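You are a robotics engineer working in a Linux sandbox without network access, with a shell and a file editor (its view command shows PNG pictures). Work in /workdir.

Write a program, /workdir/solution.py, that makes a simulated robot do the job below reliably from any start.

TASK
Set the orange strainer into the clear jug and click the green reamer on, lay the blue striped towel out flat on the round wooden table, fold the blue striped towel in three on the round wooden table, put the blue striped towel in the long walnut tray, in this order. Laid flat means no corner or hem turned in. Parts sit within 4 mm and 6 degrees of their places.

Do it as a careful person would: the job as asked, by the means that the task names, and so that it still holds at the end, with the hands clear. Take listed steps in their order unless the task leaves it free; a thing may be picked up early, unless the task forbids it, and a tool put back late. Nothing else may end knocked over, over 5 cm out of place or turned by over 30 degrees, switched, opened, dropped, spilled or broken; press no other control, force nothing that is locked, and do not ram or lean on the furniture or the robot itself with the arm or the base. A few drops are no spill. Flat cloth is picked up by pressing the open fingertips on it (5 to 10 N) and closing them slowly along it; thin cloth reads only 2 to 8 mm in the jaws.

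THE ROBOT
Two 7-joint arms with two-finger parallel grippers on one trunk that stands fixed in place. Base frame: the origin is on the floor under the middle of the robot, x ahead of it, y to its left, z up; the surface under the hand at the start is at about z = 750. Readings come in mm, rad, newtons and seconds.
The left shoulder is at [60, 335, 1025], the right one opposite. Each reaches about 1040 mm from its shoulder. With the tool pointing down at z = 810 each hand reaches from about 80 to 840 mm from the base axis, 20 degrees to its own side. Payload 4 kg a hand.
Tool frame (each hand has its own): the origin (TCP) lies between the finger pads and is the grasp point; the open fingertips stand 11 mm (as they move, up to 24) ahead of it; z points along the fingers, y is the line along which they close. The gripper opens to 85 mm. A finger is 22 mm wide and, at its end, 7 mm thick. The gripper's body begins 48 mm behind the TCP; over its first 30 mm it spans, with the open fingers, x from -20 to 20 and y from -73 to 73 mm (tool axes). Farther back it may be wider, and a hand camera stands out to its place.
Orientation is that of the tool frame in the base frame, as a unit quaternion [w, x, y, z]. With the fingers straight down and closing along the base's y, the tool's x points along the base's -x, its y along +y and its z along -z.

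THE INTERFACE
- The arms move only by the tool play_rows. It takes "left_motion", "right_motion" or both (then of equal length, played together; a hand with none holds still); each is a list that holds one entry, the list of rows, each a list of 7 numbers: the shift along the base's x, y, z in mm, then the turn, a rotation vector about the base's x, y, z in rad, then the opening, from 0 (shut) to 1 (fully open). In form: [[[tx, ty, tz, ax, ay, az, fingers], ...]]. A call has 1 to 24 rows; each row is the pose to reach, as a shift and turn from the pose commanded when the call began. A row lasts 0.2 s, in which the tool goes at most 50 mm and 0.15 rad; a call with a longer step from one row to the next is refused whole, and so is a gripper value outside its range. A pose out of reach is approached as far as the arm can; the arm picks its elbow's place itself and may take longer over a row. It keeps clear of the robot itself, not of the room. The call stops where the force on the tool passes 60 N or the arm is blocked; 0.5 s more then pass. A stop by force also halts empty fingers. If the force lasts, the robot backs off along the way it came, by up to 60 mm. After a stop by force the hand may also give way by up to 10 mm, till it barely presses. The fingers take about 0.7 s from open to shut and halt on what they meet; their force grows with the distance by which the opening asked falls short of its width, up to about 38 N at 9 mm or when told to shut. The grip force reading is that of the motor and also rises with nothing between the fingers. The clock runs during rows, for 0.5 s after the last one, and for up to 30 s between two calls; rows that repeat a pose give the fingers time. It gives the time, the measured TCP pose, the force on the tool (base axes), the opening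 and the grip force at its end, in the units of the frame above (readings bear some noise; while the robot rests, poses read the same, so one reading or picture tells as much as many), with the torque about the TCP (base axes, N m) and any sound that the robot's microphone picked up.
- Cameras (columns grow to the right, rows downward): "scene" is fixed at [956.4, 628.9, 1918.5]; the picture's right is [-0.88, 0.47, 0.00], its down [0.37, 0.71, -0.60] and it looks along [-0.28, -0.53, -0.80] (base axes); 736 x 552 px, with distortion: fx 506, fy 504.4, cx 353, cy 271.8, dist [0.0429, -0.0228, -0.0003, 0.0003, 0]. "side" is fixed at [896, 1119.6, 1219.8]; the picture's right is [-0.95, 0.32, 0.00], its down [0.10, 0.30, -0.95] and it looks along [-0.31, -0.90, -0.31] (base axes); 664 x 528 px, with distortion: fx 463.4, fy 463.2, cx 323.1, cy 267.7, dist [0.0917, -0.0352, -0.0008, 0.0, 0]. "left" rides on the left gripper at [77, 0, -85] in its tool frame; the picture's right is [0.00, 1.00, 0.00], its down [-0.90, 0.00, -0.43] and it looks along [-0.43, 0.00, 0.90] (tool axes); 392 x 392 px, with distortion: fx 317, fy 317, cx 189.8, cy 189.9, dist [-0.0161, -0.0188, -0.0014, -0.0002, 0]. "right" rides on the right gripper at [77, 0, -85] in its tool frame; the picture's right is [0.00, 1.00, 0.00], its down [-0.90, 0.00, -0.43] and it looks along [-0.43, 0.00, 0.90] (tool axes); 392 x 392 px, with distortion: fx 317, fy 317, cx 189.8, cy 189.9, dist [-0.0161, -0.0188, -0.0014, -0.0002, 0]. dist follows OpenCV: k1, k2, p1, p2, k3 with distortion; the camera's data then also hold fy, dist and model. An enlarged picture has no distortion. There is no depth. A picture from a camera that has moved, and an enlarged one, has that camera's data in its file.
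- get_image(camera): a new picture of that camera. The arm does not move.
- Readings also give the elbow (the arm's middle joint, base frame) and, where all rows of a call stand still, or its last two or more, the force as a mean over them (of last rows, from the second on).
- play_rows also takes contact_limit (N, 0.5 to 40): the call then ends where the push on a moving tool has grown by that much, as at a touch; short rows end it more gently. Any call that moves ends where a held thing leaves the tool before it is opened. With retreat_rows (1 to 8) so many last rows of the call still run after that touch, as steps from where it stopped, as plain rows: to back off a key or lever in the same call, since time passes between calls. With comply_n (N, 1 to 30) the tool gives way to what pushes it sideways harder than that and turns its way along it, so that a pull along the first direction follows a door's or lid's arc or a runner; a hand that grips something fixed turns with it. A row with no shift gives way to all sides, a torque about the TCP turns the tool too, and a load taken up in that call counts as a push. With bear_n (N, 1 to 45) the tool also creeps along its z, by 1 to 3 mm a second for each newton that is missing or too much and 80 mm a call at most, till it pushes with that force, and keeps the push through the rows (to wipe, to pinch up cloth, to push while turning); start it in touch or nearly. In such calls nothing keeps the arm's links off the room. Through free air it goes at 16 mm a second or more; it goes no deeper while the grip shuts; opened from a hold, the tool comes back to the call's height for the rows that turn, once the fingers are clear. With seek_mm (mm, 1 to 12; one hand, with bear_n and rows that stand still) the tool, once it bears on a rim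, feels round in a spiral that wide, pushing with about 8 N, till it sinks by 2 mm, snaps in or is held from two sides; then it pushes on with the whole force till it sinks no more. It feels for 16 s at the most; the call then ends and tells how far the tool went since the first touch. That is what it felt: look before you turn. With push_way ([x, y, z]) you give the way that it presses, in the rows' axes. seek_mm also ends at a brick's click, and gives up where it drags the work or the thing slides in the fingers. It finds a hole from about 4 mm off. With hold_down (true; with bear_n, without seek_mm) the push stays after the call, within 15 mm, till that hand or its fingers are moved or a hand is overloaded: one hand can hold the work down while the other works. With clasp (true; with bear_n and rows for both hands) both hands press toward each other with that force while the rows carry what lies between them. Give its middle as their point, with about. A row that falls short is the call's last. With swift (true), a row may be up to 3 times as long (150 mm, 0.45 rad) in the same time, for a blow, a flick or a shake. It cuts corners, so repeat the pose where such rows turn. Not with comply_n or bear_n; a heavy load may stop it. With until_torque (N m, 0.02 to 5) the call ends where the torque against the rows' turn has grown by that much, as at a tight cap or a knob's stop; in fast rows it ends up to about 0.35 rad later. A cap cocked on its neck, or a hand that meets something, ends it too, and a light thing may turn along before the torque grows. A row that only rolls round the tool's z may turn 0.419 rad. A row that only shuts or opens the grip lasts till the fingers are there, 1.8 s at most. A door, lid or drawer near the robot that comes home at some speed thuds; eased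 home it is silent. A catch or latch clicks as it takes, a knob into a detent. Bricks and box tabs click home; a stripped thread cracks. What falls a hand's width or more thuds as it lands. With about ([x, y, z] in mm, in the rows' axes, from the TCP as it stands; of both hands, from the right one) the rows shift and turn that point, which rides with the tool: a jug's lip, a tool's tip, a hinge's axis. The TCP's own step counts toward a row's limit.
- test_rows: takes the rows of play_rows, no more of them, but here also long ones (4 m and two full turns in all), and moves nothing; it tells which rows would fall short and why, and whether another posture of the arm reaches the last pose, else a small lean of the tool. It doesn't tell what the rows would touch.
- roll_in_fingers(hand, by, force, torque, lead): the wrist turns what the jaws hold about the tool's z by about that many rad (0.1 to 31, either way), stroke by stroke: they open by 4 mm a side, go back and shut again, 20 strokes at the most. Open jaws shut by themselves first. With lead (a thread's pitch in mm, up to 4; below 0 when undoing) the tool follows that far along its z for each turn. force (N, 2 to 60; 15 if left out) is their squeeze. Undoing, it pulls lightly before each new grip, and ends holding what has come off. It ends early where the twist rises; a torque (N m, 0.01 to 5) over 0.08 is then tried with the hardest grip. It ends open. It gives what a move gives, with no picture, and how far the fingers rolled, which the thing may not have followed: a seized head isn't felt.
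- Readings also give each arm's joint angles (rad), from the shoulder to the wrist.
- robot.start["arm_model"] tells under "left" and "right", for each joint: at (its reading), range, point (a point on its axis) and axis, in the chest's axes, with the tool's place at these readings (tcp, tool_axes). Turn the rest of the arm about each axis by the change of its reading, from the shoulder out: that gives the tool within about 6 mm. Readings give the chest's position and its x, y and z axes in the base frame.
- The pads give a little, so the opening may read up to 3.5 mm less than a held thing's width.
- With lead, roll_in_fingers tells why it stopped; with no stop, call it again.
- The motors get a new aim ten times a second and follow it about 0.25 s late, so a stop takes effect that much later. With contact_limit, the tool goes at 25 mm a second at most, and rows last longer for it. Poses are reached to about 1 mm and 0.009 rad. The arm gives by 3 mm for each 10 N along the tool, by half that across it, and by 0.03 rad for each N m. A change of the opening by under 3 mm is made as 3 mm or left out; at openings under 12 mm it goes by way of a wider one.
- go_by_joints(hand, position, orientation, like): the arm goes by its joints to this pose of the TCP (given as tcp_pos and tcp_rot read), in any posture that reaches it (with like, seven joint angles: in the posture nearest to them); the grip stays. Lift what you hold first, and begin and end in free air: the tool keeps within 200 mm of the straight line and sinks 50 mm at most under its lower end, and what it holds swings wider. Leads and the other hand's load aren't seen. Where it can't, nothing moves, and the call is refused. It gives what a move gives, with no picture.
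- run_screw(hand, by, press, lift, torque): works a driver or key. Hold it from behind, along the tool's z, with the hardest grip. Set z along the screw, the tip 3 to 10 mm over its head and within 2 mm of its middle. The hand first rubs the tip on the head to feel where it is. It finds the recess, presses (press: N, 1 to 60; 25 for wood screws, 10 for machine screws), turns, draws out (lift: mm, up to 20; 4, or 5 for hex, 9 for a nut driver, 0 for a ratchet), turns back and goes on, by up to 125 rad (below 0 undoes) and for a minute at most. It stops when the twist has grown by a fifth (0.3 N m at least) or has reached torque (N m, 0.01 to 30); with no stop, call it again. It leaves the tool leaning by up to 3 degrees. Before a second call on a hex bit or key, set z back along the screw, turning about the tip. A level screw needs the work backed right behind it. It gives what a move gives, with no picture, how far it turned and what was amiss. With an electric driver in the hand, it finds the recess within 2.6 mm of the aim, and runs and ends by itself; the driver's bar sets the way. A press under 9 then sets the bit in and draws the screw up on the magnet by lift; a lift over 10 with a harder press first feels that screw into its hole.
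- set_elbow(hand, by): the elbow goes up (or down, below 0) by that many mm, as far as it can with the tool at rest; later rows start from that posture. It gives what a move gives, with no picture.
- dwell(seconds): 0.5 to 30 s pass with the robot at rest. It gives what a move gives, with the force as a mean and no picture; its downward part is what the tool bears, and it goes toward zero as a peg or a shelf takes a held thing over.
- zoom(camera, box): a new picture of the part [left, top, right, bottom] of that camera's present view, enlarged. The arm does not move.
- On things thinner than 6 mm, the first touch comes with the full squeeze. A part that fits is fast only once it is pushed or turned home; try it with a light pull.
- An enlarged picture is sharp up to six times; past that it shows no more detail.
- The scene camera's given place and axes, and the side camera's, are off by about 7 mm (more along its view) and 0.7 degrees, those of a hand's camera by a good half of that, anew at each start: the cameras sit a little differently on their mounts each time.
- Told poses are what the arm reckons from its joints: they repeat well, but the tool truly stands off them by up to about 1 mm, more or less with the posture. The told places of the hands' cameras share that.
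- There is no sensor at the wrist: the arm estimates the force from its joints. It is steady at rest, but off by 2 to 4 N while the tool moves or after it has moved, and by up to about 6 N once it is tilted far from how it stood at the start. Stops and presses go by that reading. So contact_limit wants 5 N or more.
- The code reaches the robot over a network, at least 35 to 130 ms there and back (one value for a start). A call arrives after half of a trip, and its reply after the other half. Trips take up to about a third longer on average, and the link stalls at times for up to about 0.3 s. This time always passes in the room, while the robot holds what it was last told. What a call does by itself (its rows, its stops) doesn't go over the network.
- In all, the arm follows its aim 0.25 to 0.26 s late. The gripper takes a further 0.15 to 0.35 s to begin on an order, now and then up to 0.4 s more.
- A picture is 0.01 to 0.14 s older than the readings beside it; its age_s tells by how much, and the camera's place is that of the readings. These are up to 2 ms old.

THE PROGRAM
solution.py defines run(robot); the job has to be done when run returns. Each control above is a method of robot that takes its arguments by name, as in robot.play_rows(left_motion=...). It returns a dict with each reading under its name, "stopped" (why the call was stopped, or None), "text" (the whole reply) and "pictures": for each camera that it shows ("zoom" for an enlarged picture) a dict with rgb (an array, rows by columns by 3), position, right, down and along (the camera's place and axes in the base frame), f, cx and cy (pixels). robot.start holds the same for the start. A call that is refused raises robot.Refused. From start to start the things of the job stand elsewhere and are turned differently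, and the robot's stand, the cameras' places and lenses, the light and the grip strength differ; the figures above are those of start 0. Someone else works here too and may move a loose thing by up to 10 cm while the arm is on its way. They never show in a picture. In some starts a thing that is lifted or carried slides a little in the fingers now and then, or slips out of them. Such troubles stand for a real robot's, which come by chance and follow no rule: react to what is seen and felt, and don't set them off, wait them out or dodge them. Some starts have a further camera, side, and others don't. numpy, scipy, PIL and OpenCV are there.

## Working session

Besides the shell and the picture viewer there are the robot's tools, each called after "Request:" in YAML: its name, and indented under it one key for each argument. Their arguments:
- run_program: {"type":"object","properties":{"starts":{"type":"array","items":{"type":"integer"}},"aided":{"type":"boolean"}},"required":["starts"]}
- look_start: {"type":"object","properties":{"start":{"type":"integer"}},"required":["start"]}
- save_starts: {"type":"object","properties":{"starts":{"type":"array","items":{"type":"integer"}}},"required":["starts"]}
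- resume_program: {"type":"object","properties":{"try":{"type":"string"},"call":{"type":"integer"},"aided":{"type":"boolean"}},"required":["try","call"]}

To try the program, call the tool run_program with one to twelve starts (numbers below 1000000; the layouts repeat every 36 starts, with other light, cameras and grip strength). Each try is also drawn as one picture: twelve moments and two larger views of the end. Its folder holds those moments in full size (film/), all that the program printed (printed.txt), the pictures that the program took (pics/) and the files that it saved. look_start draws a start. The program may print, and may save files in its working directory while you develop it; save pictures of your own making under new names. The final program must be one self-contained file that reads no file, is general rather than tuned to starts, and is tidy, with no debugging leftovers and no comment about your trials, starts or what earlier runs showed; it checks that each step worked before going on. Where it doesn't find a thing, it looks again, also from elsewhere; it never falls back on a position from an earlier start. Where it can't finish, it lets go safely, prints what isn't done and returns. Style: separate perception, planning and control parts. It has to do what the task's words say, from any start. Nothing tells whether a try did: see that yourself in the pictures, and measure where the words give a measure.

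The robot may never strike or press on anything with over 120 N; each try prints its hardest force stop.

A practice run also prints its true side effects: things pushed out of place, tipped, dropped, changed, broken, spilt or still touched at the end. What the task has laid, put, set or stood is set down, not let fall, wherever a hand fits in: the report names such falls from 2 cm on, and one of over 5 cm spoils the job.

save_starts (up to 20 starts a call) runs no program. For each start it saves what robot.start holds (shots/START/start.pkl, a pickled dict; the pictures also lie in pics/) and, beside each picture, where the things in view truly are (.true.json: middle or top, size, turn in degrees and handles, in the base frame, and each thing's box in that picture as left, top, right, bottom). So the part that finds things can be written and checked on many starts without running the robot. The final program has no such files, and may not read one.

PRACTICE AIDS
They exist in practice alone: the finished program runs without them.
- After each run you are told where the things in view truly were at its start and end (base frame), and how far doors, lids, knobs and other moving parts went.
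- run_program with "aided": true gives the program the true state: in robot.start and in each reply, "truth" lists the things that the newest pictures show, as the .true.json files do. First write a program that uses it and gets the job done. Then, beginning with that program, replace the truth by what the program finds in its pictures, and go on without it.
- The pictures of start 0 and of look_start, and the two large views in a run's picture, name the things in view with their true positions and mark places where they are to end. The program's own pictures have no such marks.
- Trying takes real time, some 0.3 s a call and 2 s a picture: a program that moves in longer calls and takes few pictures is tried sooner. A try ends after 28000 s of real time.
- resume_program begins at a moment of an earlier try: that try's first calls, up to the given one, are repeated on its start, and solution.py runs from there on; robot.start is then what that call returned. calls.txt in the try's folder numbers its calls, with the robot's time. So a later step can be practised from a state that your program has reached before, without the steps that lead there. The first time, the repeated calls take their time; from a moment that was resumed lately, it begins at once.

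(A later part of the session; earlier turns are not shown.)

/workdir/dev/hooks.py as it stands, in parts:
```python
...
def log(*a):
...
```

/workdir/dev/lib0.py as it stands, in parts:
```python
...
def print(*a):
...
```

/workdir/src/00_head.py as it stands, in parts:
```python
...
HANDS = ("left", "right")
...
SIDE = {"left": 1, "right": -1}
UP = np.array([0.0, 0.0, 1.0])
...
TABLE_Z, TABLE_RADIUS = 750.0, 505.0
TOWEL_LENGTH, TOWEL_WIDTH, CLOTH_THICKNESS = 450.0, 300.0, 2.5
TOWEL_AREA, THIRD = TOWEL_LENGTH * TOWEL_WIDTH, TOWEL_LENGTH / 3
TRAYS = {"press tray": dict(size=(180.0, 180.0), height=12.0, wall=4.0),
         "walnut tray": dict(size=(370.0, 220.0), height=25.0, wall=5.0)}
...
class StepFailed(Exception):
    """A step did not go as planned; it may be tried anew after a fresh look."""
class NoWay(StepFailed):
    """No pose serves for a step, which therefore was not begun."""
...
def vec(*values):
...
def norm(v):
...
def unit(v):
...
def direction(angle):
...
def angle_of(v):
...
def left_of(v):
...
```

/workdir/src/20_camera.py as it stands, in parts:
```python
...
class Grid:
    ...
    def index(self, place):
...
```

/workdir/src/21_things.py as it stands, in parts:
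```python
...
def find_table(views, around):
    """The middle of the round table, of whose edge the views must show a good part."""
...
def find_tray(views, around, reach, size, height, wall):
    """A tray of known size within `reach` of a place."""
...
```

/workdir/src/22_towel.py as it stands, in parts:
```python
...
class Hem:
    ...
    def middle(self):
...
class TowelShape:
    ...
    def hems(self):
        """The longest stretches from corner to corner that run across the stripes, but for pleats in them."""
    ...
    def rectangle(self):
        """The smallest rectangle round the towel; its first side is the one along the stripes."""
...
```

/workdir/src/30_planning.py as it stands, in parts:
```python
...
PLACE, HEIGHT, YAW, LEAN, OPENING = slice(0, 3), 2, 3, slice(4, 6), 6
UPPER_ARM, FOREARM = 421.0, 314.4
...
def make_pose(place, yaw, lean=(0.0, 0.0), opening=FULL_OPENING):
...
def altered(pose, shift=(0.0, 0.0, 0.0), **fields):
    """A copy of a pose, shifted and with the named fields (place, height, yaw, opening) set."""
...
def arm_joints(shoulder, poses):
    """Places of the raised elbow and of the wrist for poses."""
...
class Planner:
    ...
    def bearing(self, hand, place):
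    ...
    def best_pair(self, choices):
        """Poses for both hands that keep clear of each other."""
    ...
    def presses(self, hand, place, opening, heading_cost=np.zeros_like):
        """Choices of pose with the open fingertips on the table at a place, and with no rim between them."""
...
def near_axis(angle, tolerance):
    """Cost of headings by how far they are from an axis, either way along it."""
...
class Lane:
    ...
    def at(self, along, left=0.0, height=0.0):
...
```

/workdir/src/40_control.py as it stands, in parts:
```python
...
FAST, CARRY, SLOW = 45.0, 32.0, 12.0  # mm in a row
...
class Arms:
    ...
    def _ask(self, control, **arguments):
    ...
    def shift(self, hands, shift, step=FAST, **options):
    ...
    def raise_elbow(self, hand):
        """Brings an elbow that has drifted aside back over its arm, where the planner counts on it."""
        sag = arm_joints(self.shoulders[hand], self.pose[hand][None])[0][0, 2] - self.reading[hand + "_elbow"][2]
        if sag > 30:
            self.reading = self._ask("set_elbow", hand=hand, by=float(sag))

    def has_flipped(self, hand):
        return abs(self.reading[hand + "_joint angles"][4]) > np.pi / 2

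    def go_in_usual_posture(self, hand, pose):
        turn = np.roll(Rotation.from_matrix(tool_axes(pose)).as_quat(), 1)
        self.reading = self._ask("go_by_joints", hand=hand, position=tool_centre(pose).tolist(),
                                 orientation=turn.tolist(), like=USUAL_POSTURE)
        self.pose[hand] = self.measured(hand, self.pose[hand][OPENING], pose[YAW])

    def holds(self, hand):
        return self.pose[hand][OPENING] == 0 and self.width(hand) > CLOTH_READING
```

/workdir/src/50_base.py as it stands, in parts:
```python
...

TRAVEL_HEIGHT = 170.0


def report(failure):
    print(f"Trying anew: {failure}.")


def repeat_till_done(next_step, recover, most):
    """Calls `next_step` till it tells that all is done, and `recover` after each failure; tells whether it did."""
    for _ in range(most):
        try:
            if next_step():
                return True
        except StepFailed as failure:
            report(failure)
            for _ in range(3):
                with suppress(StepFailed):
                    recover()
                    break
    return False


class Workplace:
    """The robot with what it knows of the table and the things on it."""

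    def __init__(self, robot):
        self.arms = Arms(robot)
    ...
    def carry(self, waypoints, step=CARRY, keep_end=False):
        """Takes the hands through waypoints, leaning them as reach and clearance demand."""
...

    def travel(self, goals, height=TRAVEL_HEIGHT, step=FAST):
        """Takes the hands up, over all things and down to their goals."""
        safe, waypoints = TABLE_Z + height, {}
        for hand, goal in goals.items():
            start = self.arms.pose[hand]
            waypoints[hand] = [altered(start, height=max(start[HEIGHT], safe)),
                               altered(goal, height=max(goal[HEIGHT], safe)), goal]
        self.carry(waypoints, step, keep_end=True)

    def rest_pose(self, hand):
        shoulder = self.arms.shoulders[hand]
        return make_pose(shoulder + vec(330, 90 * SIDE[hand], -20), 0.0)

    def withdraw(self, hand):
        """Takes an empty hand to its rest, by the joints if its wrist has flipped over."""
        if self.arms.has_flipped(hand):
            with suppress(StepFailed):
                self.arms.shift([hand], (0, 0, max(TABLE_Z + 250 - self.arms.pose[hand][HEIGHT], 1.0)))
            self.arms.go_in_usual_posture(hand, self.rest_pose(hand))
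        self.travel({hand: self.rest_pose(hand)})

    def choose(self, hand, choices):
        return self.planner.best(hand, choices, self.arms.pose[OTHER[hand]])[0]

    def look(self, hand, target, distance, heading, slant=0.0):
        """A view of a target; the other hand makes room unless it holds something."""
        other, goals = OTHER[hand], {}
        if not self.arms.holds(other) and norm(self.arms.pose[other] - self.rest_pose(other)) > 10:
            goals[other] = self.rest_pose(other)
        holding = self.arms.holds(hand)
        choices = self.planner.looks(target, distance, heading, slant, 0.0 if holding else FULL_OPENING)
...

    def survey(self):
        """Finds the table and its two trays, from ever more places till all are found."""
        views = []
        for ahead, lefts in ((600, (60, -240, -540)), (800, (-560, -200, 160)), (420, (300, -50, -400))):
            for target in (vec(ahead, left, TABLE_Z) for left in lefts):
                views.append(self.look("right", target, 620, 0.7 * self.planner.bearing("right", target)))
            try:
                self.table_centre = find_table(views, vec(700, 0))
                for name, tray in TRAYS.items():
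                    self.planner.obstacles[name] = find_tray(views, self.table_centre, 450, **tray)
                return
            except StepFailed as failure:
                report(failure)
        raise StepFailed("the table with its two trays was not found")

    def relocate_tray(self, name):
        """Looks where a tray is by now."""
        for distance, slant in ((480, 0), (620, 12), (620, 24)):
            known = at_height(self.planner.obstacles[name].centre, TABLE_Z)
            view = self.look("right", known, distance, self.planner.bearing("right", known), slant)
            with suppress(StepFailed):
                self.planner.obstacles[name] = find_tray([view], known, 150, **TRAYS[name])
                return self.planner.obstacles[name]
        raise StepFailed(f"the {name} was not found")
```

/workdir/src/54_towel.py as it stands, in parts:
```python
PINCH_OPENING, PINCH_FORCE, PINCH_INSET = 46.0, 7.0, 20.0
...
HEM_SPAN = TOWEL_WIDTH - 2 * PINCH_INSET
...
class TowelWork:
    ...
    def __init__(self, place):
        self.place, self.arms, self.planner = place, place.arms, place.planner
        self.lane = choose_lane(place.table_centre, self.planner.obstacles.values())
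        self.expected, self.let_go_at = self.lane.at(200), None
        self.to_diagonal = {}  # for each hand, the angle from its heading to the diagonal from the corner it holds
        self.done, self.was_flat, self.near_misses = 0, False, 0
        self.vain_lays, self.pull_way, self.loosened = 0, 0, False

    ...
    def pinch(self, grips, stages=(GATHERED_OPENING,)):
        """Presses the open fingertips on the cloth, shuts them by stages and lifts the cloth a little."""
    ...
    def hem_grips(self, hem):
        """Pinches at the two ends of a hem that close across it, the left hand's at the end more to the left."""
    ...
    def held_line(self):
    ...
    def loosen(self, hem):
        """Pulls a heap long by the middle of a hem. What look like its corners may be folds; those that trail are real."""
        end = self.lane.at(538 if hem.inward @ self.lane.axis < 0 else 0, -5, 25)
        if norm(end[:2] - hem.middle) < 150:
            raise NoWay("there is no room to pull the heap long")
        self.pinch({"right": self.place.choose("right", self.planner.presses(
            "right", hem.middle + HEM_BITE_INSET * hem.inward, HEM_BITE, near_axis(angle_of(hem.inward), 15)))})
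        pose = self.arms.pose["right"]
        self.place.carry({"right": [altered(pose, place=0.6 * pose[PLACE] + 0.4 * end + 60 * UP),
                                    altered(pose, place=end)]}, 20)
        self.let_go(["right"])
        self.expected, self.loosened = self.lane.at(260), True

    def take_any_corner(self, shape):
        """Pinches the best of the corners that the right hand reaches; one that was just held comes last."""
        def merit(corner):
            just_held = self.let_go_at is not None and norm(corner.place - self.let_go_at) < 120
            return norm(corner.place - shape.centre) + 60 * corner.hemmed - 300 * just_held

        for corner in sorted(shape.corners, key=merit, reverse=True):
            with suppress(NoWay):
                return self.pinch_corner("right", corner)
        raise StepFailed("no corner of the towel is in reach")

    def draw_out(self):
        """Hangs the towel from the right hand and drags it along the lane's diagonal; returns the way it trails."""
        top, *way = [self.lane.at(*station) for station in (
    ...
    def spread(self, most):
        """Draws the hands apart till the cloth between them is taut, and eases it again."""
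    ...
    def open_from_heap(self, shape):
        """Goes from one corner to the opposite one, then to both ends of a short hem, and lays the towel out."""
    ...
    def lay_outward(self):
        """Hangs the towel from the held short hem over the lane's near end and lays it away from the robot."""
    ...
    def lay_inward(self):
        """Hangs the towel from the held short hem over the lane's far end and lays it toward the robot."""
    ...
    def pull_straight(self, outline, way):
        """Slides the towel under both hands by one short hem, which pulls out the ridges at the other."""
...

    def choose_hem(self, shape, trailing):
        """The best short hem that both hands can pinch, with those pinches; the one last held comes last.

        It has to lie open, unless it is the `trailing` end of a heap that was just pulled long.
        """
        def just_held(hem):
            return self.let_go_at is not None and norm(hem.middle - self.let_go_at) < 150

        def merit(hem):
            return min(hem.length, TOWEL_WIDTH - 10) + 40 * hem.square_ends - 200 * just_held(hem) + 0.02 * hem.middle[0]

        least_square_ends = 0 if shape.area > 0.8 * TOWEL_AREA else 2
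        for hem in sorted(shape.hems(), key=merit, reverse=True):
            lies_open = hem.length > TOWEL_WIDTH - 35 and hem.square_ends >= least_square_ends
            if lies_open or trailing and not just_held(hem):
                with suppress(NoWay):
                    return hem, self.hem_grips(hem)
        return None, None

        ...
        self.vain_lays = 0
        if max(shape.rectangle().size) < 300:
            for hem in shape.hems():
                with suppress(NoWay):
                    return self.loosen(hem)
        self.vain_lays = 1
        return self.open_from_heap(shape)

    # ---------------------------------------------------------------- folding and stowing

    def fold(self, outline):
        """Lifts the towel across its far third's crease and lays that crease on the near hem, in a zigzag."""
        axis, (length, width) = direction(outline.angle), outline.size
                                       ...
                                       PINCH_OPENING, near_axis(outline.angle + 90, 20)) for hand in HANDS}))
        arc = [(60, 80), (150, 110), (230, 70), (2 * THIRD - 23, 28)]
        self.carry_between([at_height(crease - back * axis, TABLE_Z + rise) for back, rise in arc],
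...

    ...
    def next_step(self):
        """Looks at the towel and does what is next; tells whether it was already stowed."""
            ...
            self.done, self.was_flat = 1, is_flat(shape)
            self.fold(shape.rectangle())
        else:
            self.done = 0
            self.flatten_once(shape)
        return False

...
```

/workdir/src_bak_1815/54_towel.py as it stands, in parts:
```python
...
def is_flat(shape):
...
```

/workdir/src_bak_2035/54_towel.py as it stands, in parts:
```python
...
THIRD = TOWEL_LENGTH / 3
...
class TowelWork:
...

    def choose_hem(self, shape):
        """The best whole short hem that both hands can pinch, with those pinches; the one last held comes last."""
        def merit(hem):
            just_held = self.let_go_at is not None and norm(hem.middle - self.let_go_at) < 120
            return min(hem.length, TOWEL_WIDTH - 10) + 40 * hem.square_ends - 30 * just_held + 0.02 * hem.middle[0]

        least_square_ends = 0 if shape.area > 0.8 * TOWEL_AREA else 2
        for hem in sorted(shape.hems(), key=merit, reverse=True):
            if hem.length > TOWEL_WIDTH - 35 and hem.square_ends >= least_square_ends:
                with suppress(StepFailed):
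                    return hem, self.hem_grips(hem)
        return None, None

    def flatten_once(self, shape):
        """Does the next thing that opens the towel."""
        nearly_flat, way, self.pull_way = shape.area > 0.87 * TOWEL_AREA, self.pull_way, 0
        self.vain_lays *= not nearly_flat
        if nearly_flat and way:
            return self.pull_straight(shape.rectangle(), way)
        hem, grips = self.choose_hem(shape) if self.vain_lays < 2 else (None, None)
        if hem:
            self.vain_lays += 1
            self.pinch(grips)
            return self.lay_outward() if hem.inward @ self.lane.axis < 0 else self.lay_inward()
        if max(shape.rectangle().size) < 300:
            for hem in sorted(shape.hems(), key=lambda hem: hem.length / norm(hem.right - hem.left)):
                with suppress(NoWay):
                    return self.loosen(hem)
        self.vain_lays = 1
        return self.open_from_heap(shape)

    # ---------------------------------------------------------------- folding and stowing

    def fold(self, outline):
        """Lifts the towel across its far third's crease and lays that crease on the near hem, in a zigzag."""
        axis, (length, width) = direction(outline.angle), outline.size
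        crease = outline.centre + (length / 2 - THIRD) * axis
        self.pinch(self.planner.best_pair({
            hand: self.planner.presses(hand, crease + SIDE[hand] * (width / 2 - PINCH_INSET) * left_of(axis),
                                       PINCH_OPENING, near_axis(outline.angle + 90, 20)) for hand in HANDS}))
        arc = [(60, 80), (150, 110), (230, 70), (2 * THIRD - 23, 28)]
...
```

```bash
cd /workdir && for f in dev/hooks.py dev/claim.py dev/t1.py dev/t2.py dev/full.py tools/res.py tools/corners.py; do echo "#### $f"; cat $f; done; ls tools dev
```

```text
#### dev/hooks.py

# ---------------- dev hooks
import traceback,time as _time,builtins,json as _json
np.set_printoptions(precision=1,suppress=True,linewidth=220)
_log=open('log.txt','w')
def log(*a):
    _log.write(' '.join(map(str,a))+'\n'); _log.flush()
_st=dict(n=0,truth={},clock=0,pics=0,shape=0,depth=0)
class Spy:
    def __init__(s,robot):
        s._r=robot; s.start=robot.start; s.start.setdefault('arm_model',{'left': {'point': [[60.0, 330.0, -128.4], [60.1, 335.4, 0.0], [117.9, 340.2, 202.4], [172.1, 333.2, 405.6], [342.5, 217.8, 371.9], [430.7, 161.8, 354.3], [430.6, 161.7, 186.8]], 'axis': [[0.0, 0.0, -1.0], [0.0273, 0.9996, 0.0], [0.2735, -0.0075, 0.9619], [0.51, 0.849, -0.1384], [0.8332, -0.5275, -0.166], [0.535, 0.8449, 0.0002], [-0.0002, 0.0004, -1.0]]}, 'right': {'point': [[60.0, -330.0, -128.4], [59.5, -335.4, 0.0], [124.8, -347.9, 199.7], [187.0, -349.1, 400.8], [349.1, -218.5, 387.8], [433.3, -154.6, 380.5], [432.9, -154.4, 213.0]], 'axis': [[0.0, 0.0, 1.0], [0.0936, 0.9956, 0.0], [-0.3133, 0.0295, -0.9492], [-0.5777, 0.7874, 0.2151], [-0.7953, -0.6023, 0.0688], [-0.6037, 0.7972, 0.0008], [0.0014, 0.0, 1.0]]}}); s.Refused=robot.Refused; s._t(robot.start)
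    def _t(s,r):
        for t in r.get('truth',[]): _st['truth'][t['name']]=t
        _st['clock']=r.get('clock',_st['clock'])
    def __getattr__(s,name):
        f=getattr(s._r,name)
        def g(**kw):
            r=f(**kw); _st['n']+=1; s._t(r)
            if name=='play_rows':
                hs=[h for h in HANDS if h+'_motion' in kw]
                extra=[l for l in r['text'].split('\n') if l and not l.startswith(('clock','left_','right_','chest','left joints','right joints'))]
                log('    %3d %6.1f n%d'%(_st['n'],r['clock'],len(kw[hs[0]+'_motion'][0])),*['| %s %s F%s w%.1f g%.0f s%.0f'%(h[0],np.array(r[h+'_tcp_pos']),np.array(r[h+'_contact_force']),r[h+'_gripper_width'],r[h+'_gripper_force'],swivel(r,h)) for h in hs],*[(e.split(';')[0] if 'as was asked' in e else e).replace('the force on the tool changed by as much as was asked','CONTACT')[:260] for e in extra])
                if extra and 'CONTACT' not in str(extra) and 'as was asked' not in str(extra): log('      J',*[np.degrees(r[h+'_joint angles']).round() for h in HANDS],*[np.array(r[h+'_elbow']) for h in HANDS])
            elif name=='set_elbow': log('    %3d %6.1f elbow %s %.0f -> s%.0f'%(_st['n'],r['clock'],kw['hand'],kw['by'],swivel(r,kw['hand'])),r['stopped'] or '')
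            return r
        return g
def swivel(r,h):
    S=vec(60,335*SIDE[h],1025); z=Rotation.from_quat(np.roll(r[h+'_tcp_rot'],-1)).as_matrix()[:,2]
    u=unit(np.array(r[h+'_tcp_pos'])-WRIST*z-S); up=unit(UP-u*u[2]); e=np.array(r[h+'_elbow'])-S
    return np.degrees(np.arctan2(e@np.cross(up,u),e@up))
def towel_truth():
    t=_st['truth'].get('blue striped towel')
    return 'T%s top%d open%.2f'%(np.array(t['own_corners']).astype(int).tolist(),t['top_z'],t['lies_open']) if t else ''
def trace(cls,*names):
    for name in names:
        def mk(f,name):
            def g(self,*a,**k):
                log('>> %s call %d t%.0f'%(name,_st['n'],_st['clock']))
                try: r=f(self,*a,**k)
                except Exception as e:
                    log('!! %s: %r'%(name,e)); raise
                if isinstance(r,(bool,np.bool_)): log('== %s -> %s'%(name,r))
                return r
            return g
        if hasattr(cls,name): setattr(cls,name,mk(getattr(cls,name),name))
_init=TowelShape.__init__
def _shape_init(S,views,*a):
    _init(S,views,*a); _st['shape']+=1
    im,seen=S.grid.draw(views[0]); im2,seen2=S.grid.draw(views[-1]); im[~seen]=im2[~seen]; seen=seen|seen2
    im=(np.clip(im,0,255)*(0.5+0.5*seen[...,None])).astype(np.uint8)
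    px=lambda p:tuple(int(round(v)) for v in np.clip(S.grid.index(p),0,900)[::-1])
    for p,c in zip(S.outline,S.cut): cv2.circle(im,px(p),1,(255,0,255) if c else (255,255,0),-1)
    for c in S.corners: cv2.circle(im,px(c.place),8,(0,255,0) if c.hemmed else (255,0,0),2)
    for h in S.hems(): cv2.line(im,px(h.left),px(h.right),(0,255,255),2)
    for p in (_st['truth'].get('blue striped towel') or {}).get('own_corners',[]): cv2.circle(im,px(np.array(p)),4,(255,0,255),-1)
    r=S.rectangle(); im=np.ascontiguousarray(im[110:-110,170:-170][::-1,::-1])
    q,g=four_sides(S); txt='A%.3f %.0fx%.0f q%.0fx%.0f/%.0f/%.0f h%s'%(S.area/135000,*r.size,min(q[:2]),min(q[2:]),g,(sorted([c.turning for c in S.corners])[::-1]+[0]*4)[3],[int(h.length) for h in S.hems()])
    cv2.putText(im,'#%d '%(_st['shape'])+txt.split(' h')[0],(5,55),0,0.85,(255,255,0),2)
    cv2.imwrite('shape%02d.jpg'%_st['shape'],im[...,::-1])
    log('## shape',_st['shape'],txt,'cut',int(S.cut.sum()),[(c.place.astype(int).tolist(),c.hem_side,int(c.hemmed)) for c in S.corners][:6],towel_truth())
TowelShape.__init__=_shape_init
trace(TowelWork,'loosen','take_hem','draw_out','find_other_end','lay_doubled','lay_outward','lay_inward','spread','pull_straight','put_down_what_is_held','pinch','fold','stow','let_go')
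def truth_place(robot,cal=True):
    T=_st['truth']; w=Workplace(robot); C=np.array(T['round wooden table']['top'])[:2]; w.table_centre=C
    w.planner.obstacles={'walnut tray':Block(C+[-112,-275],(370.,220.),0,775,wall=5),'press tray':Block(C+[-177,280],(180.,180.),0,762,wall=4),
        'jug':Block.cylinder(C+[-217,240],32,830),'reamer':Block.cylinder(C+[-217,240],15,860)}
    if robot.start['clock']<1 and cal:
        keep=dict(w.planner.obstacles); PressWork(w).calibrate(); w.planner.obstacles=keep
    return w
trace(PressWork,'calibrate','take','set_on_base','press_reamer_down','put_back','release','locate','right_up')
_np=PressWork.note_parts
def _note_parts(self,view,*a):
    seen=_np(self,view,*a); T=_st['truth']; N={JUG:'press jug',STRAINER:'press strainer',REAMER:'reamer'}
    log('   parts',*['%s %s%s'%(p.name[0],self.feet[p],(' e%s'%(self.feet[p]+UP*p.height/2-T[N[p]]['centre']) if N[p] in T else '')) for p in seen],'|',_st.pop('scores',''))
    return seen
PressWork.note_parts=_note_parts
_pf=Part.find
def _find(self,*a):
    r=_pf(self,*a); _st['scores']=_st.get('scores','')+' %s%.2f'%(self.name[0],r[1]); return r
Part.find=_find
_fm=fit_mount
def fit_mount(v,s):
    r=_fm(v,s); log('   mount',r[0],'%.2f'%r[1],[len(x) for x in s],_st.pop('scores','')); return r
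def report(f): log('FAILED',f); print('Trying anew:',f)
#### dev/claim.py
import os
def claim():
    base='/workdir/dev/claims'
    os.makedirs(base,exist_ok=True)
    for i in range(100):
        try: os.mkdir(base+'/%d'%i); log('claimed',i); return i
        except FileExistsError: pass
#### dev/t1.py
def run(robot):
    global LOOSEN
    robot=Spy(robot); v=claim()
    LOOSEN=[(535,-30,60),(540,10,60)][v%2]
    log('Variant',LOOSEN)
    w=truth_place(robot)
    tw=TowelWork(w); log('lane',tw.lane.origin-w.table_centre,tw.lane.angle)
    def step():
        if _st['clock']>260: tw.observe(); log('TIMEOUT'); return True
        return tw.next_step()
    repeat_till_done(step,tw.put_down_what_is_held,12); log('DONE',tw.done)
#### dev/t2.py
def my_stow(self, outline, turn, opening, inset, stages, runway, lean, release):
    end = left_of(direction(outline.angle))
    spot = outline.centre + (outline.size[1] / 2 - inset) * end
    self.pinch({"right": self.place.choose("right", self.planner.presses(
        "right", spot, opening, lambda yaw: (wrap(yaw - outline.angle - turn) / 8) ** 2))}, stages)
    pose = self.arms.pose["right"]; log('Pose',pose,self.arms.width('right'))
    hang = TOWEL_WIDTH - inset - (opening / 2 if turn == 0 else 10)
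    lifted = altered(pose, place=at_height(outline.centre + 30 * end, TABLE_Z + hang + 90))
    self.place.carry({"right": [altered(pose, (*(-30 * end), 110)), lifted]})
    side(self,'hang')
    tray = self.place.relocate_tray("walnut tray")
    last = hang - TOWEL_WIDTH / 2 + runway[0]
    stations = [(a, hang + h) for a, h in runway[1:]] + [(last - 25, 50), (last, 30)]
    self.expected = at_height(tray.centre, TABLE_Z)
    way=[altered(pose, yaw=tray.angle - 90 + turn, place=at_height(
        tray.centre + along * direction(tray.angle), TABLE_Z + tray.wall + height)) for along, height in stations]
    if lean: way[-1]=self.place.choose('right',self.planner.leaning(way[-1],lean*direction(tray.angle)))
    self.place.carry({"right": way[:2]}, 32); side(self,'land')
    self.place.carry({"right": way[2:]}, 24, keep_end=bool(lean))
    self.let_go(["right"], release)
def side(self,tag):
    r=self.arms.robot; p=self.arms.pose['right'][:3]-[0,0,130]; pic=r.get_image(camera='scene')['pictures']['scene']
    u=View.from_picture(pic,0).project(p); b=[int(u[0]-70),int(u[1]-70),int(u[0]+70),int(u[1]+70)]
    cv2.imwrite(tag+'.jpg',np.asarray(r.zoom(camera='scene',box=b)['pictures']['zoom']['rgb'])[...,::-1])
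IN=[12,(-135,80),(-135,5),(-115,-30),(-20,-130)]
RUN=[8,(-255,80),(-255,5),(-225,-15),(-140,-55),(-20,-140)]
def run(robot):
    robot=Spy(robot); v=claim()
    V=[(0,70,32,(46,22),RUN,0,14),(0,54,28,(24,),RUN,45,10),(90,60,25,(36,18),RUN,0,14),(0,46,20,(18,),IN,45,10)][v]
    log('Variant',V)
    w=truth_place(robot,False); tw=TowelWork(w)
    try:
        my_stow(tw,tw.observe().rectangle(),*V); s=tw.observe()
    except StepFailed as e:
        log('FAILED',e); return
#### dev/full.py
_run=run
def run(robot):
    _run(Spy(robot)); log('END',_st['clock'])
#### tools/res.py
# compact view of a batch: printed + key log lines
import sys,glob,re
for d in sorted(glob.glob('/workdir/runs/%s_*'%sys.argv[1]),key=lambda d:int(d.split('start')[1])):
    L=open(d+'/log.txt').read().split('\n')
    ev=[]
    for l in L:
        if l.startswith('>> '):
            n=l.split()[1]
            if n not in ('locate','release','pinch','let_go','calibrate','spread','take_trailing_corner'): ev.append(n+'@'+l.split()[3])
        elif l.startswith('FAILED'): ev.append('<'+l[7:70]+'>')
        elif 'first touch' in l: ev.append('bear'+re.search(r'touch: (\[.*?\])',l).group(1))
        elif l.startswith('## shape'): ev.append('#'+' '.join(l.split()[2:6 if float(l.split()[3][1:])>0.8 else 5])+(' '+l.split()[-2][3:]+'/'+l.split()[-1][4:] if 'open' in l else ''))
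        elif l and l[0].isupper(): ev.append(l[:100])
        if 'heard' in l: ev.append('*'+l.split('heard:')[1][:14].strip())
    print(d.split('/')[-1],' '.join(ev))
#### tools/corners.py
# corners.py NNN [starts] : magnified corners of each nearly flat shape
import sys; sys.path.insert(0,'/workdir/tools')
from off import *
rows=[]
for d in sorted(glob.glob('/workdir/runs/%s_*'%sys.argv[1]),key=lambda d:int(d.split('start')[1])):
    if len(sys.argv)>2 and d.split('start')[1] not in sys.argv[2:]: continue
    L=[l for l in open(d+'/log.txt') if l.startswith('## shape')]
    for l in L:
        t=l.split(); 
        if float(t[3][1:])<0.85: continue
        im=cv2.imread(d+'/shape%02d.jpg'%int(t[2]))
        y=((im[...,2]>200)&(im[...,1]>200)&(im[...,0]<110)); y[:70]=0
        pts=np.argwhere(y)
        if len(pts)<50: continue
        cs=[pts[np.argmax(pts@k)] for k in ([-1,-1],[-1,1],[1,-1],[1,1])]
        P=np.pad(im,((60,60),(60,60),(0,0)))
        tiles=[]
        for c,k in zip(cs,([-1,-1],[-1,1],[1,-1],[1,1])):
            c=c-np.array(k)*14+60; tiles.append(cv2.resize(P[c[0]-36:c[0]+36,c[1]-36:c[1]+36],None,fx=1.7,fy=1.7,interpolation=cv2.INTER_CUBIC))
        T=np.vstack([np.hstack(tiles[:2]),np.hstack(tiles[2:])]); T=np.pad(T,((22,2),(2,2),(0,0)))
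        cv2.putText(T,'s%s #%s %s %s'%(d.split('start')[1],t[2],t[5],t[-1][4:] if 'open' in t[-1] else ''),(2,16),0,0.5,(0,255,255),1); rows.append(T)
sheet(rows,7,1.0)
dev:
claim.py
claims
e1.py
e2.py
e3.py
e4.py
e5.py
e6.py
e7.py
e8.py
full.py
hooks.py
lib0.py
p1.py
p2.py
r1.py
r2.py
r3.py
r4.py
r5.py
r6.py
r7.py
t1.py
t2.py
t3.py

tools:
brief.sh
build.sh
corners.py
dbg.py
fake.py
last.sh
mont.py
off.py
pinches.py
res.py
summ.py
t1.py
```

```bash
cd /workdir && cp -r src src_bak_2325 && for s in 217 245 256 295 311 200; do d=runs/057_start$s; ls $d/shape*.jpg | tail -2 | tr '\n' ' '; grep -a '## shape' $d/log.txt | tail -1 | cut -c1-70; done; cat tools/mont.py; ls runs/057_start217 runs/057_start217/film; cat dev/t3.py | head -60
```

```text
runs/057_start217/shape05.jpg runs/057_start217/shape06.jpg ## shape 6 A0.311 161x280 q156x253/11/61 h[280, 259] cut 0 [([487, -53
runs/057_start245/shape07.jpg runs/057_start245/shape08.jpg ## shape 8 A0.309 169x310 q148x256/38/72 h[298, 271] cut 0 [([501, -60
runs/057_start256/shape10.jpg runs/057_start256/shape11.jpg ## shape 11 A0.334 171x314 q163x246/47/78 h[296, 246] cut 0 [([649, -6
runs/057_start295/shape06.jpg runs/057_start295/shape07.jpg ## shape 7 A0.312 159x295 q137x287/24/58 h[290] cut 0 [([544, -578], -
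runs/057_start311/shape70.jpg runs/057_start311/shape71.jpg ## shape 71 A0.140 167x247 q0x0/inf/0 h[] cut 471 [([642, -397], 1, 0)
runs/057_start200/shape05.jpg runs/057_start200/shape06.jpg ## shape 6 A0.328 157x312 q141x303/19/71 h[308, 299] cut 0 [([571, -56
import sys,cv2,numpy as np,os
# mont.py out cols size files...
out,cols,size=sys.argv[1],int(sys.argv[2]),int(sys.argv[3]); fs=sys.argv[4:]
ims=[]
for f in fs:
    im=cv2.imread(f); h,w=im.shape[:2]; s=size/max(h,w)
    im=cv2.resize(im,(int(w*s),int(h*s)),interpolation=cv2.INTER_CUBIC if s>1 else cv2.INTER_AREA)
    cv2.putText(im,os.path.basename(f)[:-4] if len(set(map(os.path.dirname,fs)))==1 else f.split('/')[1]+' '+os.path.basename(f)[:-4],(3,14),0,0.45,(0,255,255),1)
    ims.append(im)
H=max(i.shape[0] for i in ims); W=max(i.shape[1] for i in ims)
ims=[np.pad(i,((0,H-i.shape[0]),(0,W-i.shape[1]),(0,0))) for i in ims]
while len(ims)%cols: ims.append(np.zeros_like(ims[0]))
cv2.imwrite(out,np.vstack([np.hstack(ims[i:i+cols]) for i in range(0,len(ims),cols)]))
runs/057_start217:
calls.txt
film
film.png
log.txt
pics
printed.txt
shape01.jpg
shape02.jpg
shape03.jpg
shape04.jpg
shape05.jpg
shape06.jpg
solution.py

runs/057_start217/film:
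00_0s.png
01_22s.png
02_44s.png
03_69s.png
04_87s.png
05_109s.png
06_133s.png
07_163s.png
08_197s.png
09_251s.png
10_301s.png
11_353s.png
def run(robot):
    robot=Spy(robot); w=truth_place(robot,False); v=claim(); tw=TowelWork(w); s=tw.observe(); A=w.arms
    c=max(s.corners,key=lambda c:norm(c.place-s.centre)+60*c.hemmed)
    along,inw=direction(c.heading(0)),direction(c.heading(90))
    out,al,pin=[(80,80,0),(30,90,0),(130,70,0),(130,80,1),(0,80,0),(170,90,0),(60,110,1),(200,60,1)][v%8]; log('Variant',out,al,pin)
    spot=c.place+70*along+(14 if pin else 20)*inw; stroke=al*along-out*inw
    if pin:
        tw.pinch({'right':w.choose('right',w.planner.presses('right',spot,36,near_axis(c.heading(90),15)))})
        p=A.pose['right']; w.carry({'right':[altered(p,(*(0.4*stroke),60)),altered(p,(*stroke,0))]},20); tw.let_go(['right'])
    else:
        g=w.choose('right',w.planner.presses('right',spot+stroke,20,near_axis(c.heading(0),30))); g=altered(g,-stroke)
        w.travel({'right':altered(g,(0,0,40))}); A.press_down({'right':g},5); A.shift(['right'],stroke,10); A.shift(['right'],(0,0,40),20)
    tw.observe()
```

```bash
cd /workdir && cat > tools/ends.py <<'E'
# ends.py out cols run_dirs... : crop of the last towel shape of each run
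import sys,glob,cv2,numpy as np
out,cols=sys.argv[1],int(sys.argv[2]); ims=[]
for d in sys.argv[3:]:
    d,_,k=d.partition(':'); fs=sorted(glob.glob(d+'/shape*.jpg'))
    if not fs: continue
    im=cv2.imread(fs[int(k or -1)])
    y=((im[...,2]>200)&(im[...,1]>200)&(im[...,0]<110)); y[:70]=0; p=np.argwhere(y)
    c=((p.min(0)+p.max(0))//2 if len(p) else np.array(im.shape[:2])//2)+220
    P=np.pad(im,((220,220),(220,220),(0,0))); t=P[c[0]-200:c[0]+200,c[1]-125:c[1]+125]
    t=cv2.resize(t,None,fx=1.2,fy=1.2,interpolation=cv2.INTER_CUBIC)
    v=[l for l in open(d+'/log.txt') if l.startswith('Variant')]
    cv2.putText(t,d.split('/')[-1].replace('start','')+' '+(v[-1].split()[1] if v else ''),(3,16),0,0.55,(0,255,255),1); ims.append(t)
while len(ims)%cols: ims.append(np.zeros_like(ims[0]))
cv2.imwrite(out,np.vstack([np.hstack(ims[i:i+cols]) for i in range(0,len(ims),cols)]))
E
python3 tools/ends.py view/e.jpg 5 runs/057_start{217,245,256,295,200}
```

```text
(no output)
```

View /workdir/view/e.jpg

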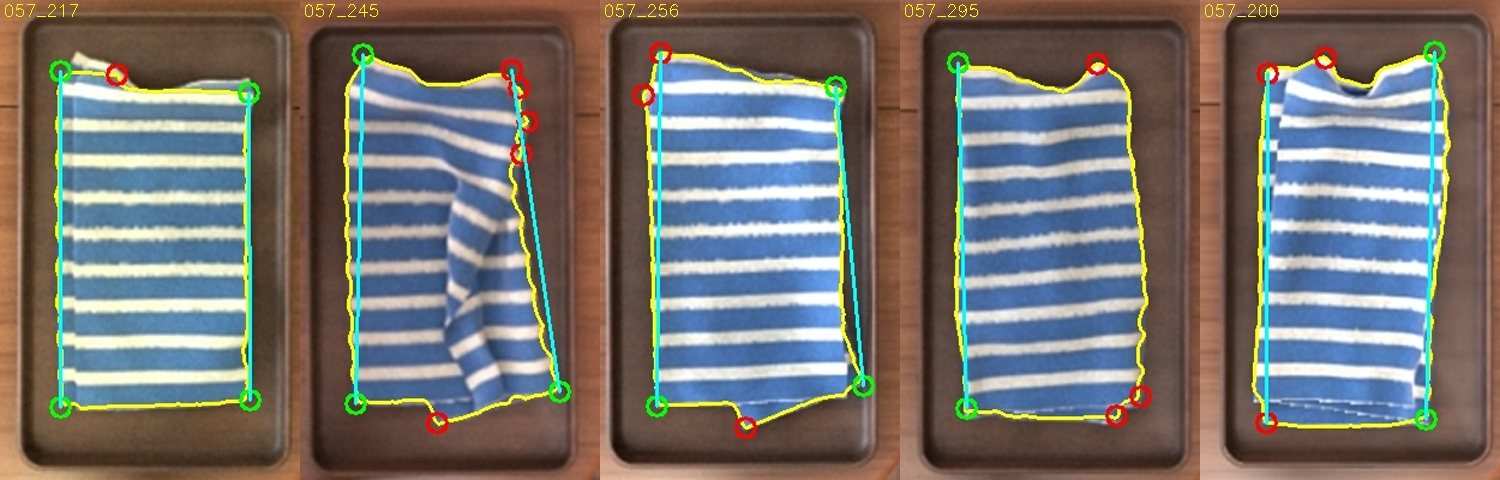

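```bash
cd /workdir && python3 - <<'E'
import re
def sub(f,a,b,n=1):
    s=open(f).read(); assert s.count(a)>=1,(f,a); open(f,'w').write(s.replace(a,b) if n==0 else s.replace(a,b,n))
c='src/40_control.py'
sub(c,'''        """Brings an elbow that has drifted aside back over its arm, where the planner counts on it."""
        sag = arm_joints(self.shoulders[hand], self.pose[hand][None])[0][0, 2] - self.reading[hand + "_elbow"][2]
        if sag > 30:
            self.reading = self._ask("set_elbow", hand=hand, by=float(sag))

    def has_flipped(self, hand):
        return abs(self.reading[hand + "_joint angles"][4]) > np.pi / 2
''','''        """Brings an elbow that has drifted aside back over its arm, where the planner counts on it.

        An upper arm that would come to stand upright is left alone, for there the shoulder may swing right round.
        """
        planned = arm_joints(self.shoulders[hand], self.pose[hand][None])[0][0]
        ahead = (planned - self.shoulders[hand])[:2] @ unit(self.pose[hand][:2] - self.shoulders[hand][:2])
        sag = planned[2] - self.reading[hand + "_elbow"][2]
        if sag > 30 and ahead > 0.3 * UPPER_ARM:
            self.reading = self._ask("set_elbow", hand=hand, by=float(sag))

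    def is_twisted(self, hand):
        """Whether the shoulder or the wrist has swung round to a posture in which the arm meets its joints' ends."""
        joints = np.degrees(self.reading[hand + "_joint angles"])
        return abs(joints[0]) > 110 or abs(joints[4]) > 90
''')
b='src/50_base.py'
sub(b,'''def repeat_till_done(next_step, recover, most):
    """Calls `next_step` till it tells that all is done, and `recover` after each failure; tells whether it did."""
    for _ in range(most):
        try:
            if next_step():
                return True
        except StepFailed as failure:
            report(failure)
            for _ in range(3):
                with suppress(StepFailed):
                    recover()
                    break
    return False
''','''def repeat_till_done(next_step, recover, most):
    """Calls `next_step` till it tells that all is done, and `recover` after each failure; tells whether it did."""
    failures_in_a_row = 0
    for _ in range(most):
        try:
            if next_step():
                return True
            failures_in_a_row = 0
        except StepFailed as failure:
            print(f"A step failed: {failure}.")
            for _ in range(3):
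                with suppress(StepFailed):
                    recover()
                    break
            failures_in_a_row += 1
            if failures_in_a_row == MOST_FAILURES_IN_A_ROW:
                break
    return False
''')
sub(b,'''TRAVEL_HEIGHT = 170.0


def report(failure):
    print(f"Trying anew: {failure}.")
''','''TRAVEL_HEIGHT = 170.0
MOST_FAILURES_IN_A_ROW = 7
SURVEY_TARGETS = [(600, 60), (600, -240), (600, -540), (800, -560), (800, -200), (800, 160),
                  (480, 300), (480, -50), (480, -400)]


def report(failure):
    print(f"A step failed: {failure}.")
''')
sub(b,'''            print(f"A step failed: {failure}.")
            for _''','''            report(failure)
            for _''')
s=open(b).read()
i=s.index('    def travel('); j=s.index('    def choose(')
s=s[:i]+'''    def travel(self, goals, height=TRAVEL_HEIGHT, step=FAST):
        """Takes the hands up, over all things and down to their goals; an empty arm that gets twisted begins anew."""
        empty, safe = [hand for hand in goals if not self.arms.holds(hand)], TABLE_Z + height
        for last_try in (False, True):
            for hand in filter(self.arms.is_twisted, empty):
                self.untwist(hand)
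            try:
                self.carry({hand: [altered(end, height=max(end[HEIGHT], safe)) for end in (self.arms.pose[hand], goal)]
                            + [goal] for hand, goal in goals.items()}, step, keep_end=True)
            except StepFailed:
                if last_try or not any(map(self.arms.is_twisted, empty)):
                    raise
            if not any(map(self.arms.is_twisted, empty)):
                return

    def rest_pose(self, hand):
        return make_pose(self.arms.shoulders[hand] + vec(430, 110 * SIDE[hand], -25), 0.0)

    def untwist(self, hand):
        """Lifts an empty hand clear and takes it to its rest by the joints."""
        rise = TABLE_Z + 250 - self.arms.pose[hand][HEIGHT]
        if rise > 0:
            with suppress(StepFailed):
                self.arms.shift([hand], rise * UP)
        self.arms.go_in_usual_posture(hand, self.rest_pose(hand))

    def withdraw(self, hand):
        self.travel({hand: self.rest_pose(hand)})

'''+s[j:]
i=s.index('    def survey('); j=s.index('    def relocate_tray(')
s=s[:i]+'''    def survey(self):
        """Finds the table and its two trays, from ever more places till all are found."""
        for hand in HANDS:
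            with suppress(StepFailed):
                self.untwist(hand)
        views = []
        for ahead, left in SURVEY_TARGETS:
            target = vec(ahead, left, TABLE_Z)
            try:
                views.append(self.look("right", target, 620, 0.7 * self.planner.bearing("right", target)))
                if len(views) >= 3:
                    self.table_centre = find_table(views, vec(700, 0))
                    for name, tray in TRAYS.items():
                        self.planner.obstacles[name] = find_tray(views, self.table_centre, 450, **tray)
                    return
            except StepFailed as failure:
                report(failure)
        raise StepFailed("the table with its two trays was not found")

'''+s[j:]
open(b,'w').write(s)

t='src/54_towel.py'
sub(t,'self.vain_lays, self.pull_way, self.loosened = 0, 0, False','self.vain_tries, self.pull_way, self.loosened_to = 0, 0, None')
sub(t,'self.expected, self.loosened = self.lane.at(260), True','self.expected, self.loosened_to = self.lane.at(260), end[:2]')
s=open(t).read()
i=s.index('    def choose_hem('); j=s.index('    # ---------------------------------------------------------------- folding')
s=s[:i]+'''    def choose_hem(self, shape):
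        """The best short hem that both hands can pinch, with those pinches; the one last held comes last.

        It has to lie open, unless it is the trailing end of a heap that was just pulled long.
        """
        def merit(hem):
            just_held = self.let_go_at is not None and norm(hem.middle - self.let_go_at) < 150
            return min(hem.length, TOWEL_WIDTH - 10) + 40 * hem.square_ends - 200 * just_held + 0.02 * hem.middle[0]

        least_square_ends = 0 if shape.area > 0.8 * TOWEL_AREA else 2
        for hem in sorted(shape.hems(), key=merit, reverse=True):
            lies_open = hem.length > TOWEL_WIDTH - 35 and hem.square_ends >= least_square_ends
            if lies_open or self.loosened_to is not None and norm(hem.middle - self.loosened_to) > 200:
                with suppress(NoWay):
                    return hem, self.hem_grips(hem)
        return None, None

    def take_hem(self, grips):
        """Pinches both ends of a hem and draws out the pleats between them."""
        self.pinch(grips)
        self.loosened_to = None
        if norm(self.held_line()) < HEM_SPAN - 30:
            self.arms.shift(HANDS, (0, 0, 40), 20)
            if all(self.spread(HEM_SPAN - 10) < HEM_SPAN - 50 for _ in range(3)):
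                raise StepFailed("what the hands hold is not one whole hem")

    def flatten_once(self, shape):
        """Does the next thing that opens the towel."""
        way, self.pull_way = self.pull_way, 0
        nearly_flat = shape.area > 0.87 * TOWEL_AREA
        self.vain_tries *= not nearly_flat
        if nearly_flat and way:
            with suppress(NoWay):
                return self.pull_straight(shape.rectangle(), way)
        hem, grips = self.choose_hem(shape) if self.vain_tries < 3 else (None, None)
        if hem:
            self.vain_tries += 1
            self.take_hem(grips)
            return self.lay_outward() if hem.inward @ self.lane.axis < 0 else self.lay_inward()
        self.vain_tries, self.loosened_to = 0, None
        if max(shape.rectangle().size) < 300:
            for hem in shape.hems():
                with suppress(NoWay):
                    return self.loosen(hem)
        self.vain_tries = 1
        return self.open_from_heap(shape)

'''+s[j:]
a=s.index('    def fold('); e=s.index('        arc = [(60, 80)')
s=s[:a]+'''    def crease_grips(self, crease, axis, width):
        """Pinches across a crease, as near to its two ends as the hands get."""
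        for inset in (PINCH_INSET, 32.0, 44.0):
            with suppress(NoWay):
                return self.planner.best_pair({hand: self.planner.presses(
                    hand, crease + SIDE[hand] * (width / 2 - inset) * left_of(axis), PINCH_OPENING,
                    near_axis(angle_of(axis) + 90, 20)) for hand in HANDS})
        raise NoWay("the hands do not reach the crease")

    def fold(self, outline):
        """Lifts the towel across its far third's crease and lays that crease on the near hem, in a zigzag."""
        axis, (length, width) = direction(outline.angle), outline.size
        crease = outline.centre + (length / 2 - THIRD) * axis
        self.pinch(self.crease_grips(crease, axis, width))
'''+s[e:]
s=s.replace('''            self.fold(shape.rectangle())
        else:
            self.done = 0
            self.flatten_once(shape)
        return False''','''            with suppress(NoWay):
                self.fold(shape.rectangle())
                return False
        self.done, self.pull_way = 0, self.pull_way * (not is_flat(shape))
        self.flatten_once(shape)
        return False''')
open(t,'w').write(s)
E
grep -n "has_flipped\|vain_lays\|self.loosened\b" src/*.py; sed -i 's/ s%.0f.%(h\[0\],np.array(r\[h+._tcp_pos.\]),np.array(r\[h+._contact_force.\]),r\[h+._gripper_width.\],r\[h+._gripper_force.\],swivel(r,h))/ s%.0f J%.0f,%.0f'"'"'%(h[0],np.array(r[h+'"'"'_tcp_pos'"'"']),np.array(r[h+'"'"'_contact_force'"'"']),r[h+'"'"'_gripper_width'"'"'],r[h+'"'"'_gripper_force'"'"'],swivel(r,h),*np.degrees(r[h+'"'"'_joint angles'"'"'][:2]))/' dev/hooks.py; grep -n "J%.0f" dev/hooks.py | cut -c1-400; grep -a -n -A12 'take_hem' runs/057_start200/log.txt | head -60 | cut -c1-220
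```

```text
22:                log('    %3d %6.1f n%d'%(_st['n'],r['clock'],len(kw[hs[0]+'_motion'][0])),*['| %s %s F%s w%.1f g%.0f s%.0f J%.0f,%.0f'%(h[0],np.array(r[h+'_tcp_pos']),np.array(r[h+'_contact_force']),r[h+'_gripper_width'],r[h+'_gripper_force'],swivel(r,h),*np.degrees(r[h+'_joint angles'][:2])) for h in hs],*[(e.split(';')[0] if 'as was asked' in e else e).replace('the force on the tool changed b
102:>> take_hem call 85 t165
103->> pinch call 85 t165
104-     86  170.9 n14 | l [487.8  52.6 973.6] F[-0.4  0.3  0.3] w60.5 g0 s16 | r [ 515.8 -242.4 1025.8] F[-0.8  0.4  0.4] w60.0 g0 s9
105-     87  174.3 n14 | l [ 544.2 -131.8  803.5] F[-1.1  0.9 -0.2] w45.1 g0 s47 | r [ 544.1 -256.9  801. ] F[ 0.5 -0.3 -0.3] w45.1 g0 s17
106-     88  176.7 n9 | l [ 544.2 -132.2  774.4] F[-1.5  1.5  6.5] w45.6 g0 s48 | r [ 545.6 -256.9  772.9] F[-1.4 -0.7  9. ] w45.6 g1 s17
107-     89  178.8 n1 | l [ 546.8 -131.9  776.6] F[1.3 0.6 6.5] w12.7 g1 s48 | r [ 547.8 -256.5  775.6] F[-1.  -0.4 11.5] w12.5 g8 s17
108-     90  179.6 n1 | l [ 546.4 -131.9  776.7] F[1.  0.6 4.3] w12.7 g1 s48 | r [ 546.6 -256.7  775.6] F[ 0.5 -0.3  4.4] w12.5 g8 s17
109-     91  185.1 n1 | l [ 545.4 -131.8  776.6] F[0.6 1.1 6. ] w5.3 g4 s48 | r [ 545.9 -257.1  775.5] F[-0.3  0.4  5.1] w9.6 g25 s17
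110-     92  186.8 n3 | l [ 543.4 -131.8  798.1] F[-1.6 -0.6 -1.5] w2.4 g30 s48 | r [ 544.8 -256.7  797.1] F[-0.2 -0.5 -1.2] w9.1 g24 s17
111-     93  187.7 n2 | l [ 543.5 -131.1  837.2] F[ 1.4  1.4 -0.5] w2.4 g29 s47 | r [ 544.8 -257.1  837.1] F[ 0.3 -0.2 -1.6] w9.1 g25 s17
112->> spread call 93 t188
113-     94  189.9 n15 | l [ 543.4 -101.3  838.1] F[-1.8  0.3 -1.2] w2.4 g28 s47 | r [ 545.9 -286.9  837.5] F[ 0.4 -1.  -1.3] w9.1 g25 s17 stopped in row 8 (left hand): CONTACT
114:!! take_hem: StepFailed('what the hands hold is not one whole hem')
115-FAILED what the hands hold is not one whole hem
116->> put_down_what_is_held call 94 t190
117-     95  192.7 elbow left 72 -> s10 
118-     96  198.2 n17 | l [ 468.7 -119.5 1237.4] F[-0.1  1.9  0.1] w2.4 g29 s-6 | r [ 469.5 -298.3 1239. ] F[-0.2 -0.8 -0.5] w9.1 g25 s9
119-     97  202.1 n16 | l [ 723.7 -122.   802.2] F[0.  1.3 1.1] w2.4 g29 s-6 | r [ 730.9 -298.3  804.1] F[-1.   0.7 -1.6] w9.1 g25 s23
120->> let_go call 97 t202
121-     98  203.1 n2 | l [ 724.4 -122.7  784.3] F[-0.1  1.4  2.1] w2.4 g29 s-6 | r [ 730.3 -298.4  779.7] F[ 0.  -0.5  0.8] w9.1 g25 s23
122-     99  204.6 n5 | l [ 723.7 -122.5  785.8] F[-0.1  1.7  2.1] w62.4 g0 s-6 | r [ 731.  -298.7  780.3] F[ 0.4  1.1 -0.2] w61.9 g0 s23
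123-    100  205.9 n3 | l [ 715.5 -113.   843.9] F[-0.1 -0.1  1.8] w62.4 g0 s-8 | r [ 730.8 -298.5  840.8] F[ 0.2 -1.3 -0.4] w61.9 g0 s23
124-    101  213.1 n24 | l [ 388.1  425.5 1028.8] F[0.3 0.3 0.8] w84.5 g0 s-7 | r [ 568.9 -213.5 1199.9] F[-0.6 -0.2 -0.1] w85.2 g0 s5
125-    103  215.2 n6 | r [ 385.6 -214.1 1173.7] F[0.1 0.2 0.9] w85.2 g0 s2
126-## shape 3 A0.580 291x304 q263x295/29/80 h[295, 248] cut 0 [([472, -356], 1, 1), ([682, -361], 1, 0), ([741, -342], -1, 1), ([762, -94], 1, 0), ([473, -65], -1, 1)] 
127:>> take_hem call 104 t215
128->> pinch call 104 t215
129-    105  223.8 n23 | l [492.5 -85.4 800.8] F[0.9 0.9 2. ] w46.3 g0 s-5 | r [ 493.3 -334.5  801.6] F[ 0.  -0.3  0.3] w45.1 g0 s16
130-    106  226.1 n9 | l [493.4 -85.8 772.6] F[1.5 2.5 8.2] w46.8 g1 s-5 | r [ 493.  -334.4  773. ] F[-3.9 -0.3 10.6] w45.6 g2 s15
131-    107  228.0 n1 | l [495.1 -87.2 775.4] F[3.8 0.6 9.8] w10.3 g1 s-5 | r [ 494.3 -333.9  775.5] F[-1.1  0.2 12.9] w10.3 g2 s15
132-    108  228.8 n1 | l [493.9 -86.7 775.7] F[ 2.9 -0.6  5.1] w10.3 g1 s-5 | r [ 494.1 -334.   775.7] F[0.1 0.  4.5] w10.3 g2 s15
133-    109  234.3 n1 | l [493.9 -86.6 775.6] F[ 2.6 -0.3  5.7] w2.9 g6 s-5 | r [ 492.9 -334.5  776.7] F[-0.3 -0.4  5. ] w2.4 g6 s15
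134-    110  235.4 n3 | l [492.4 -84.9 796.8] F[ 0.2 -0.3 -0.7] w2.9 g6 s-5 | r [ 492.4 -334.4  798.3] F[ 0.2  0.6 -1.6] w2.4 g6 s16
135->> lay_inward call 110 t235
136-    111  241.9 n17 | l [ 773.1  -80.4 1154.5] F[-0.7  0.3 -1.2] w2.9 g6 s-7 | r [ 776.8 -338.5 1158. ] F[-0.2 -1.1 -0.6] w2.4 g6 s26
137-    112  246.6 n17 | l [636.8 -84.7 969.2] F[1.6 0.9 1.1] w2.9 g6 s-7 | r [ 642.7 -339.   969.2] F[-0.9 -0.2  0.3] w2.4 g6 s26
138-    113  250.5 n16 | l [435.2 -85.9 806.1] F[ 1.4 -0.4 -2.2] w2.9 g6 s5 | r [ 437.3 -339.5  806.3] F[ 0.5  1.4 -0.4] w2.4 g6 s25
139->> let_go call 113 t250
```

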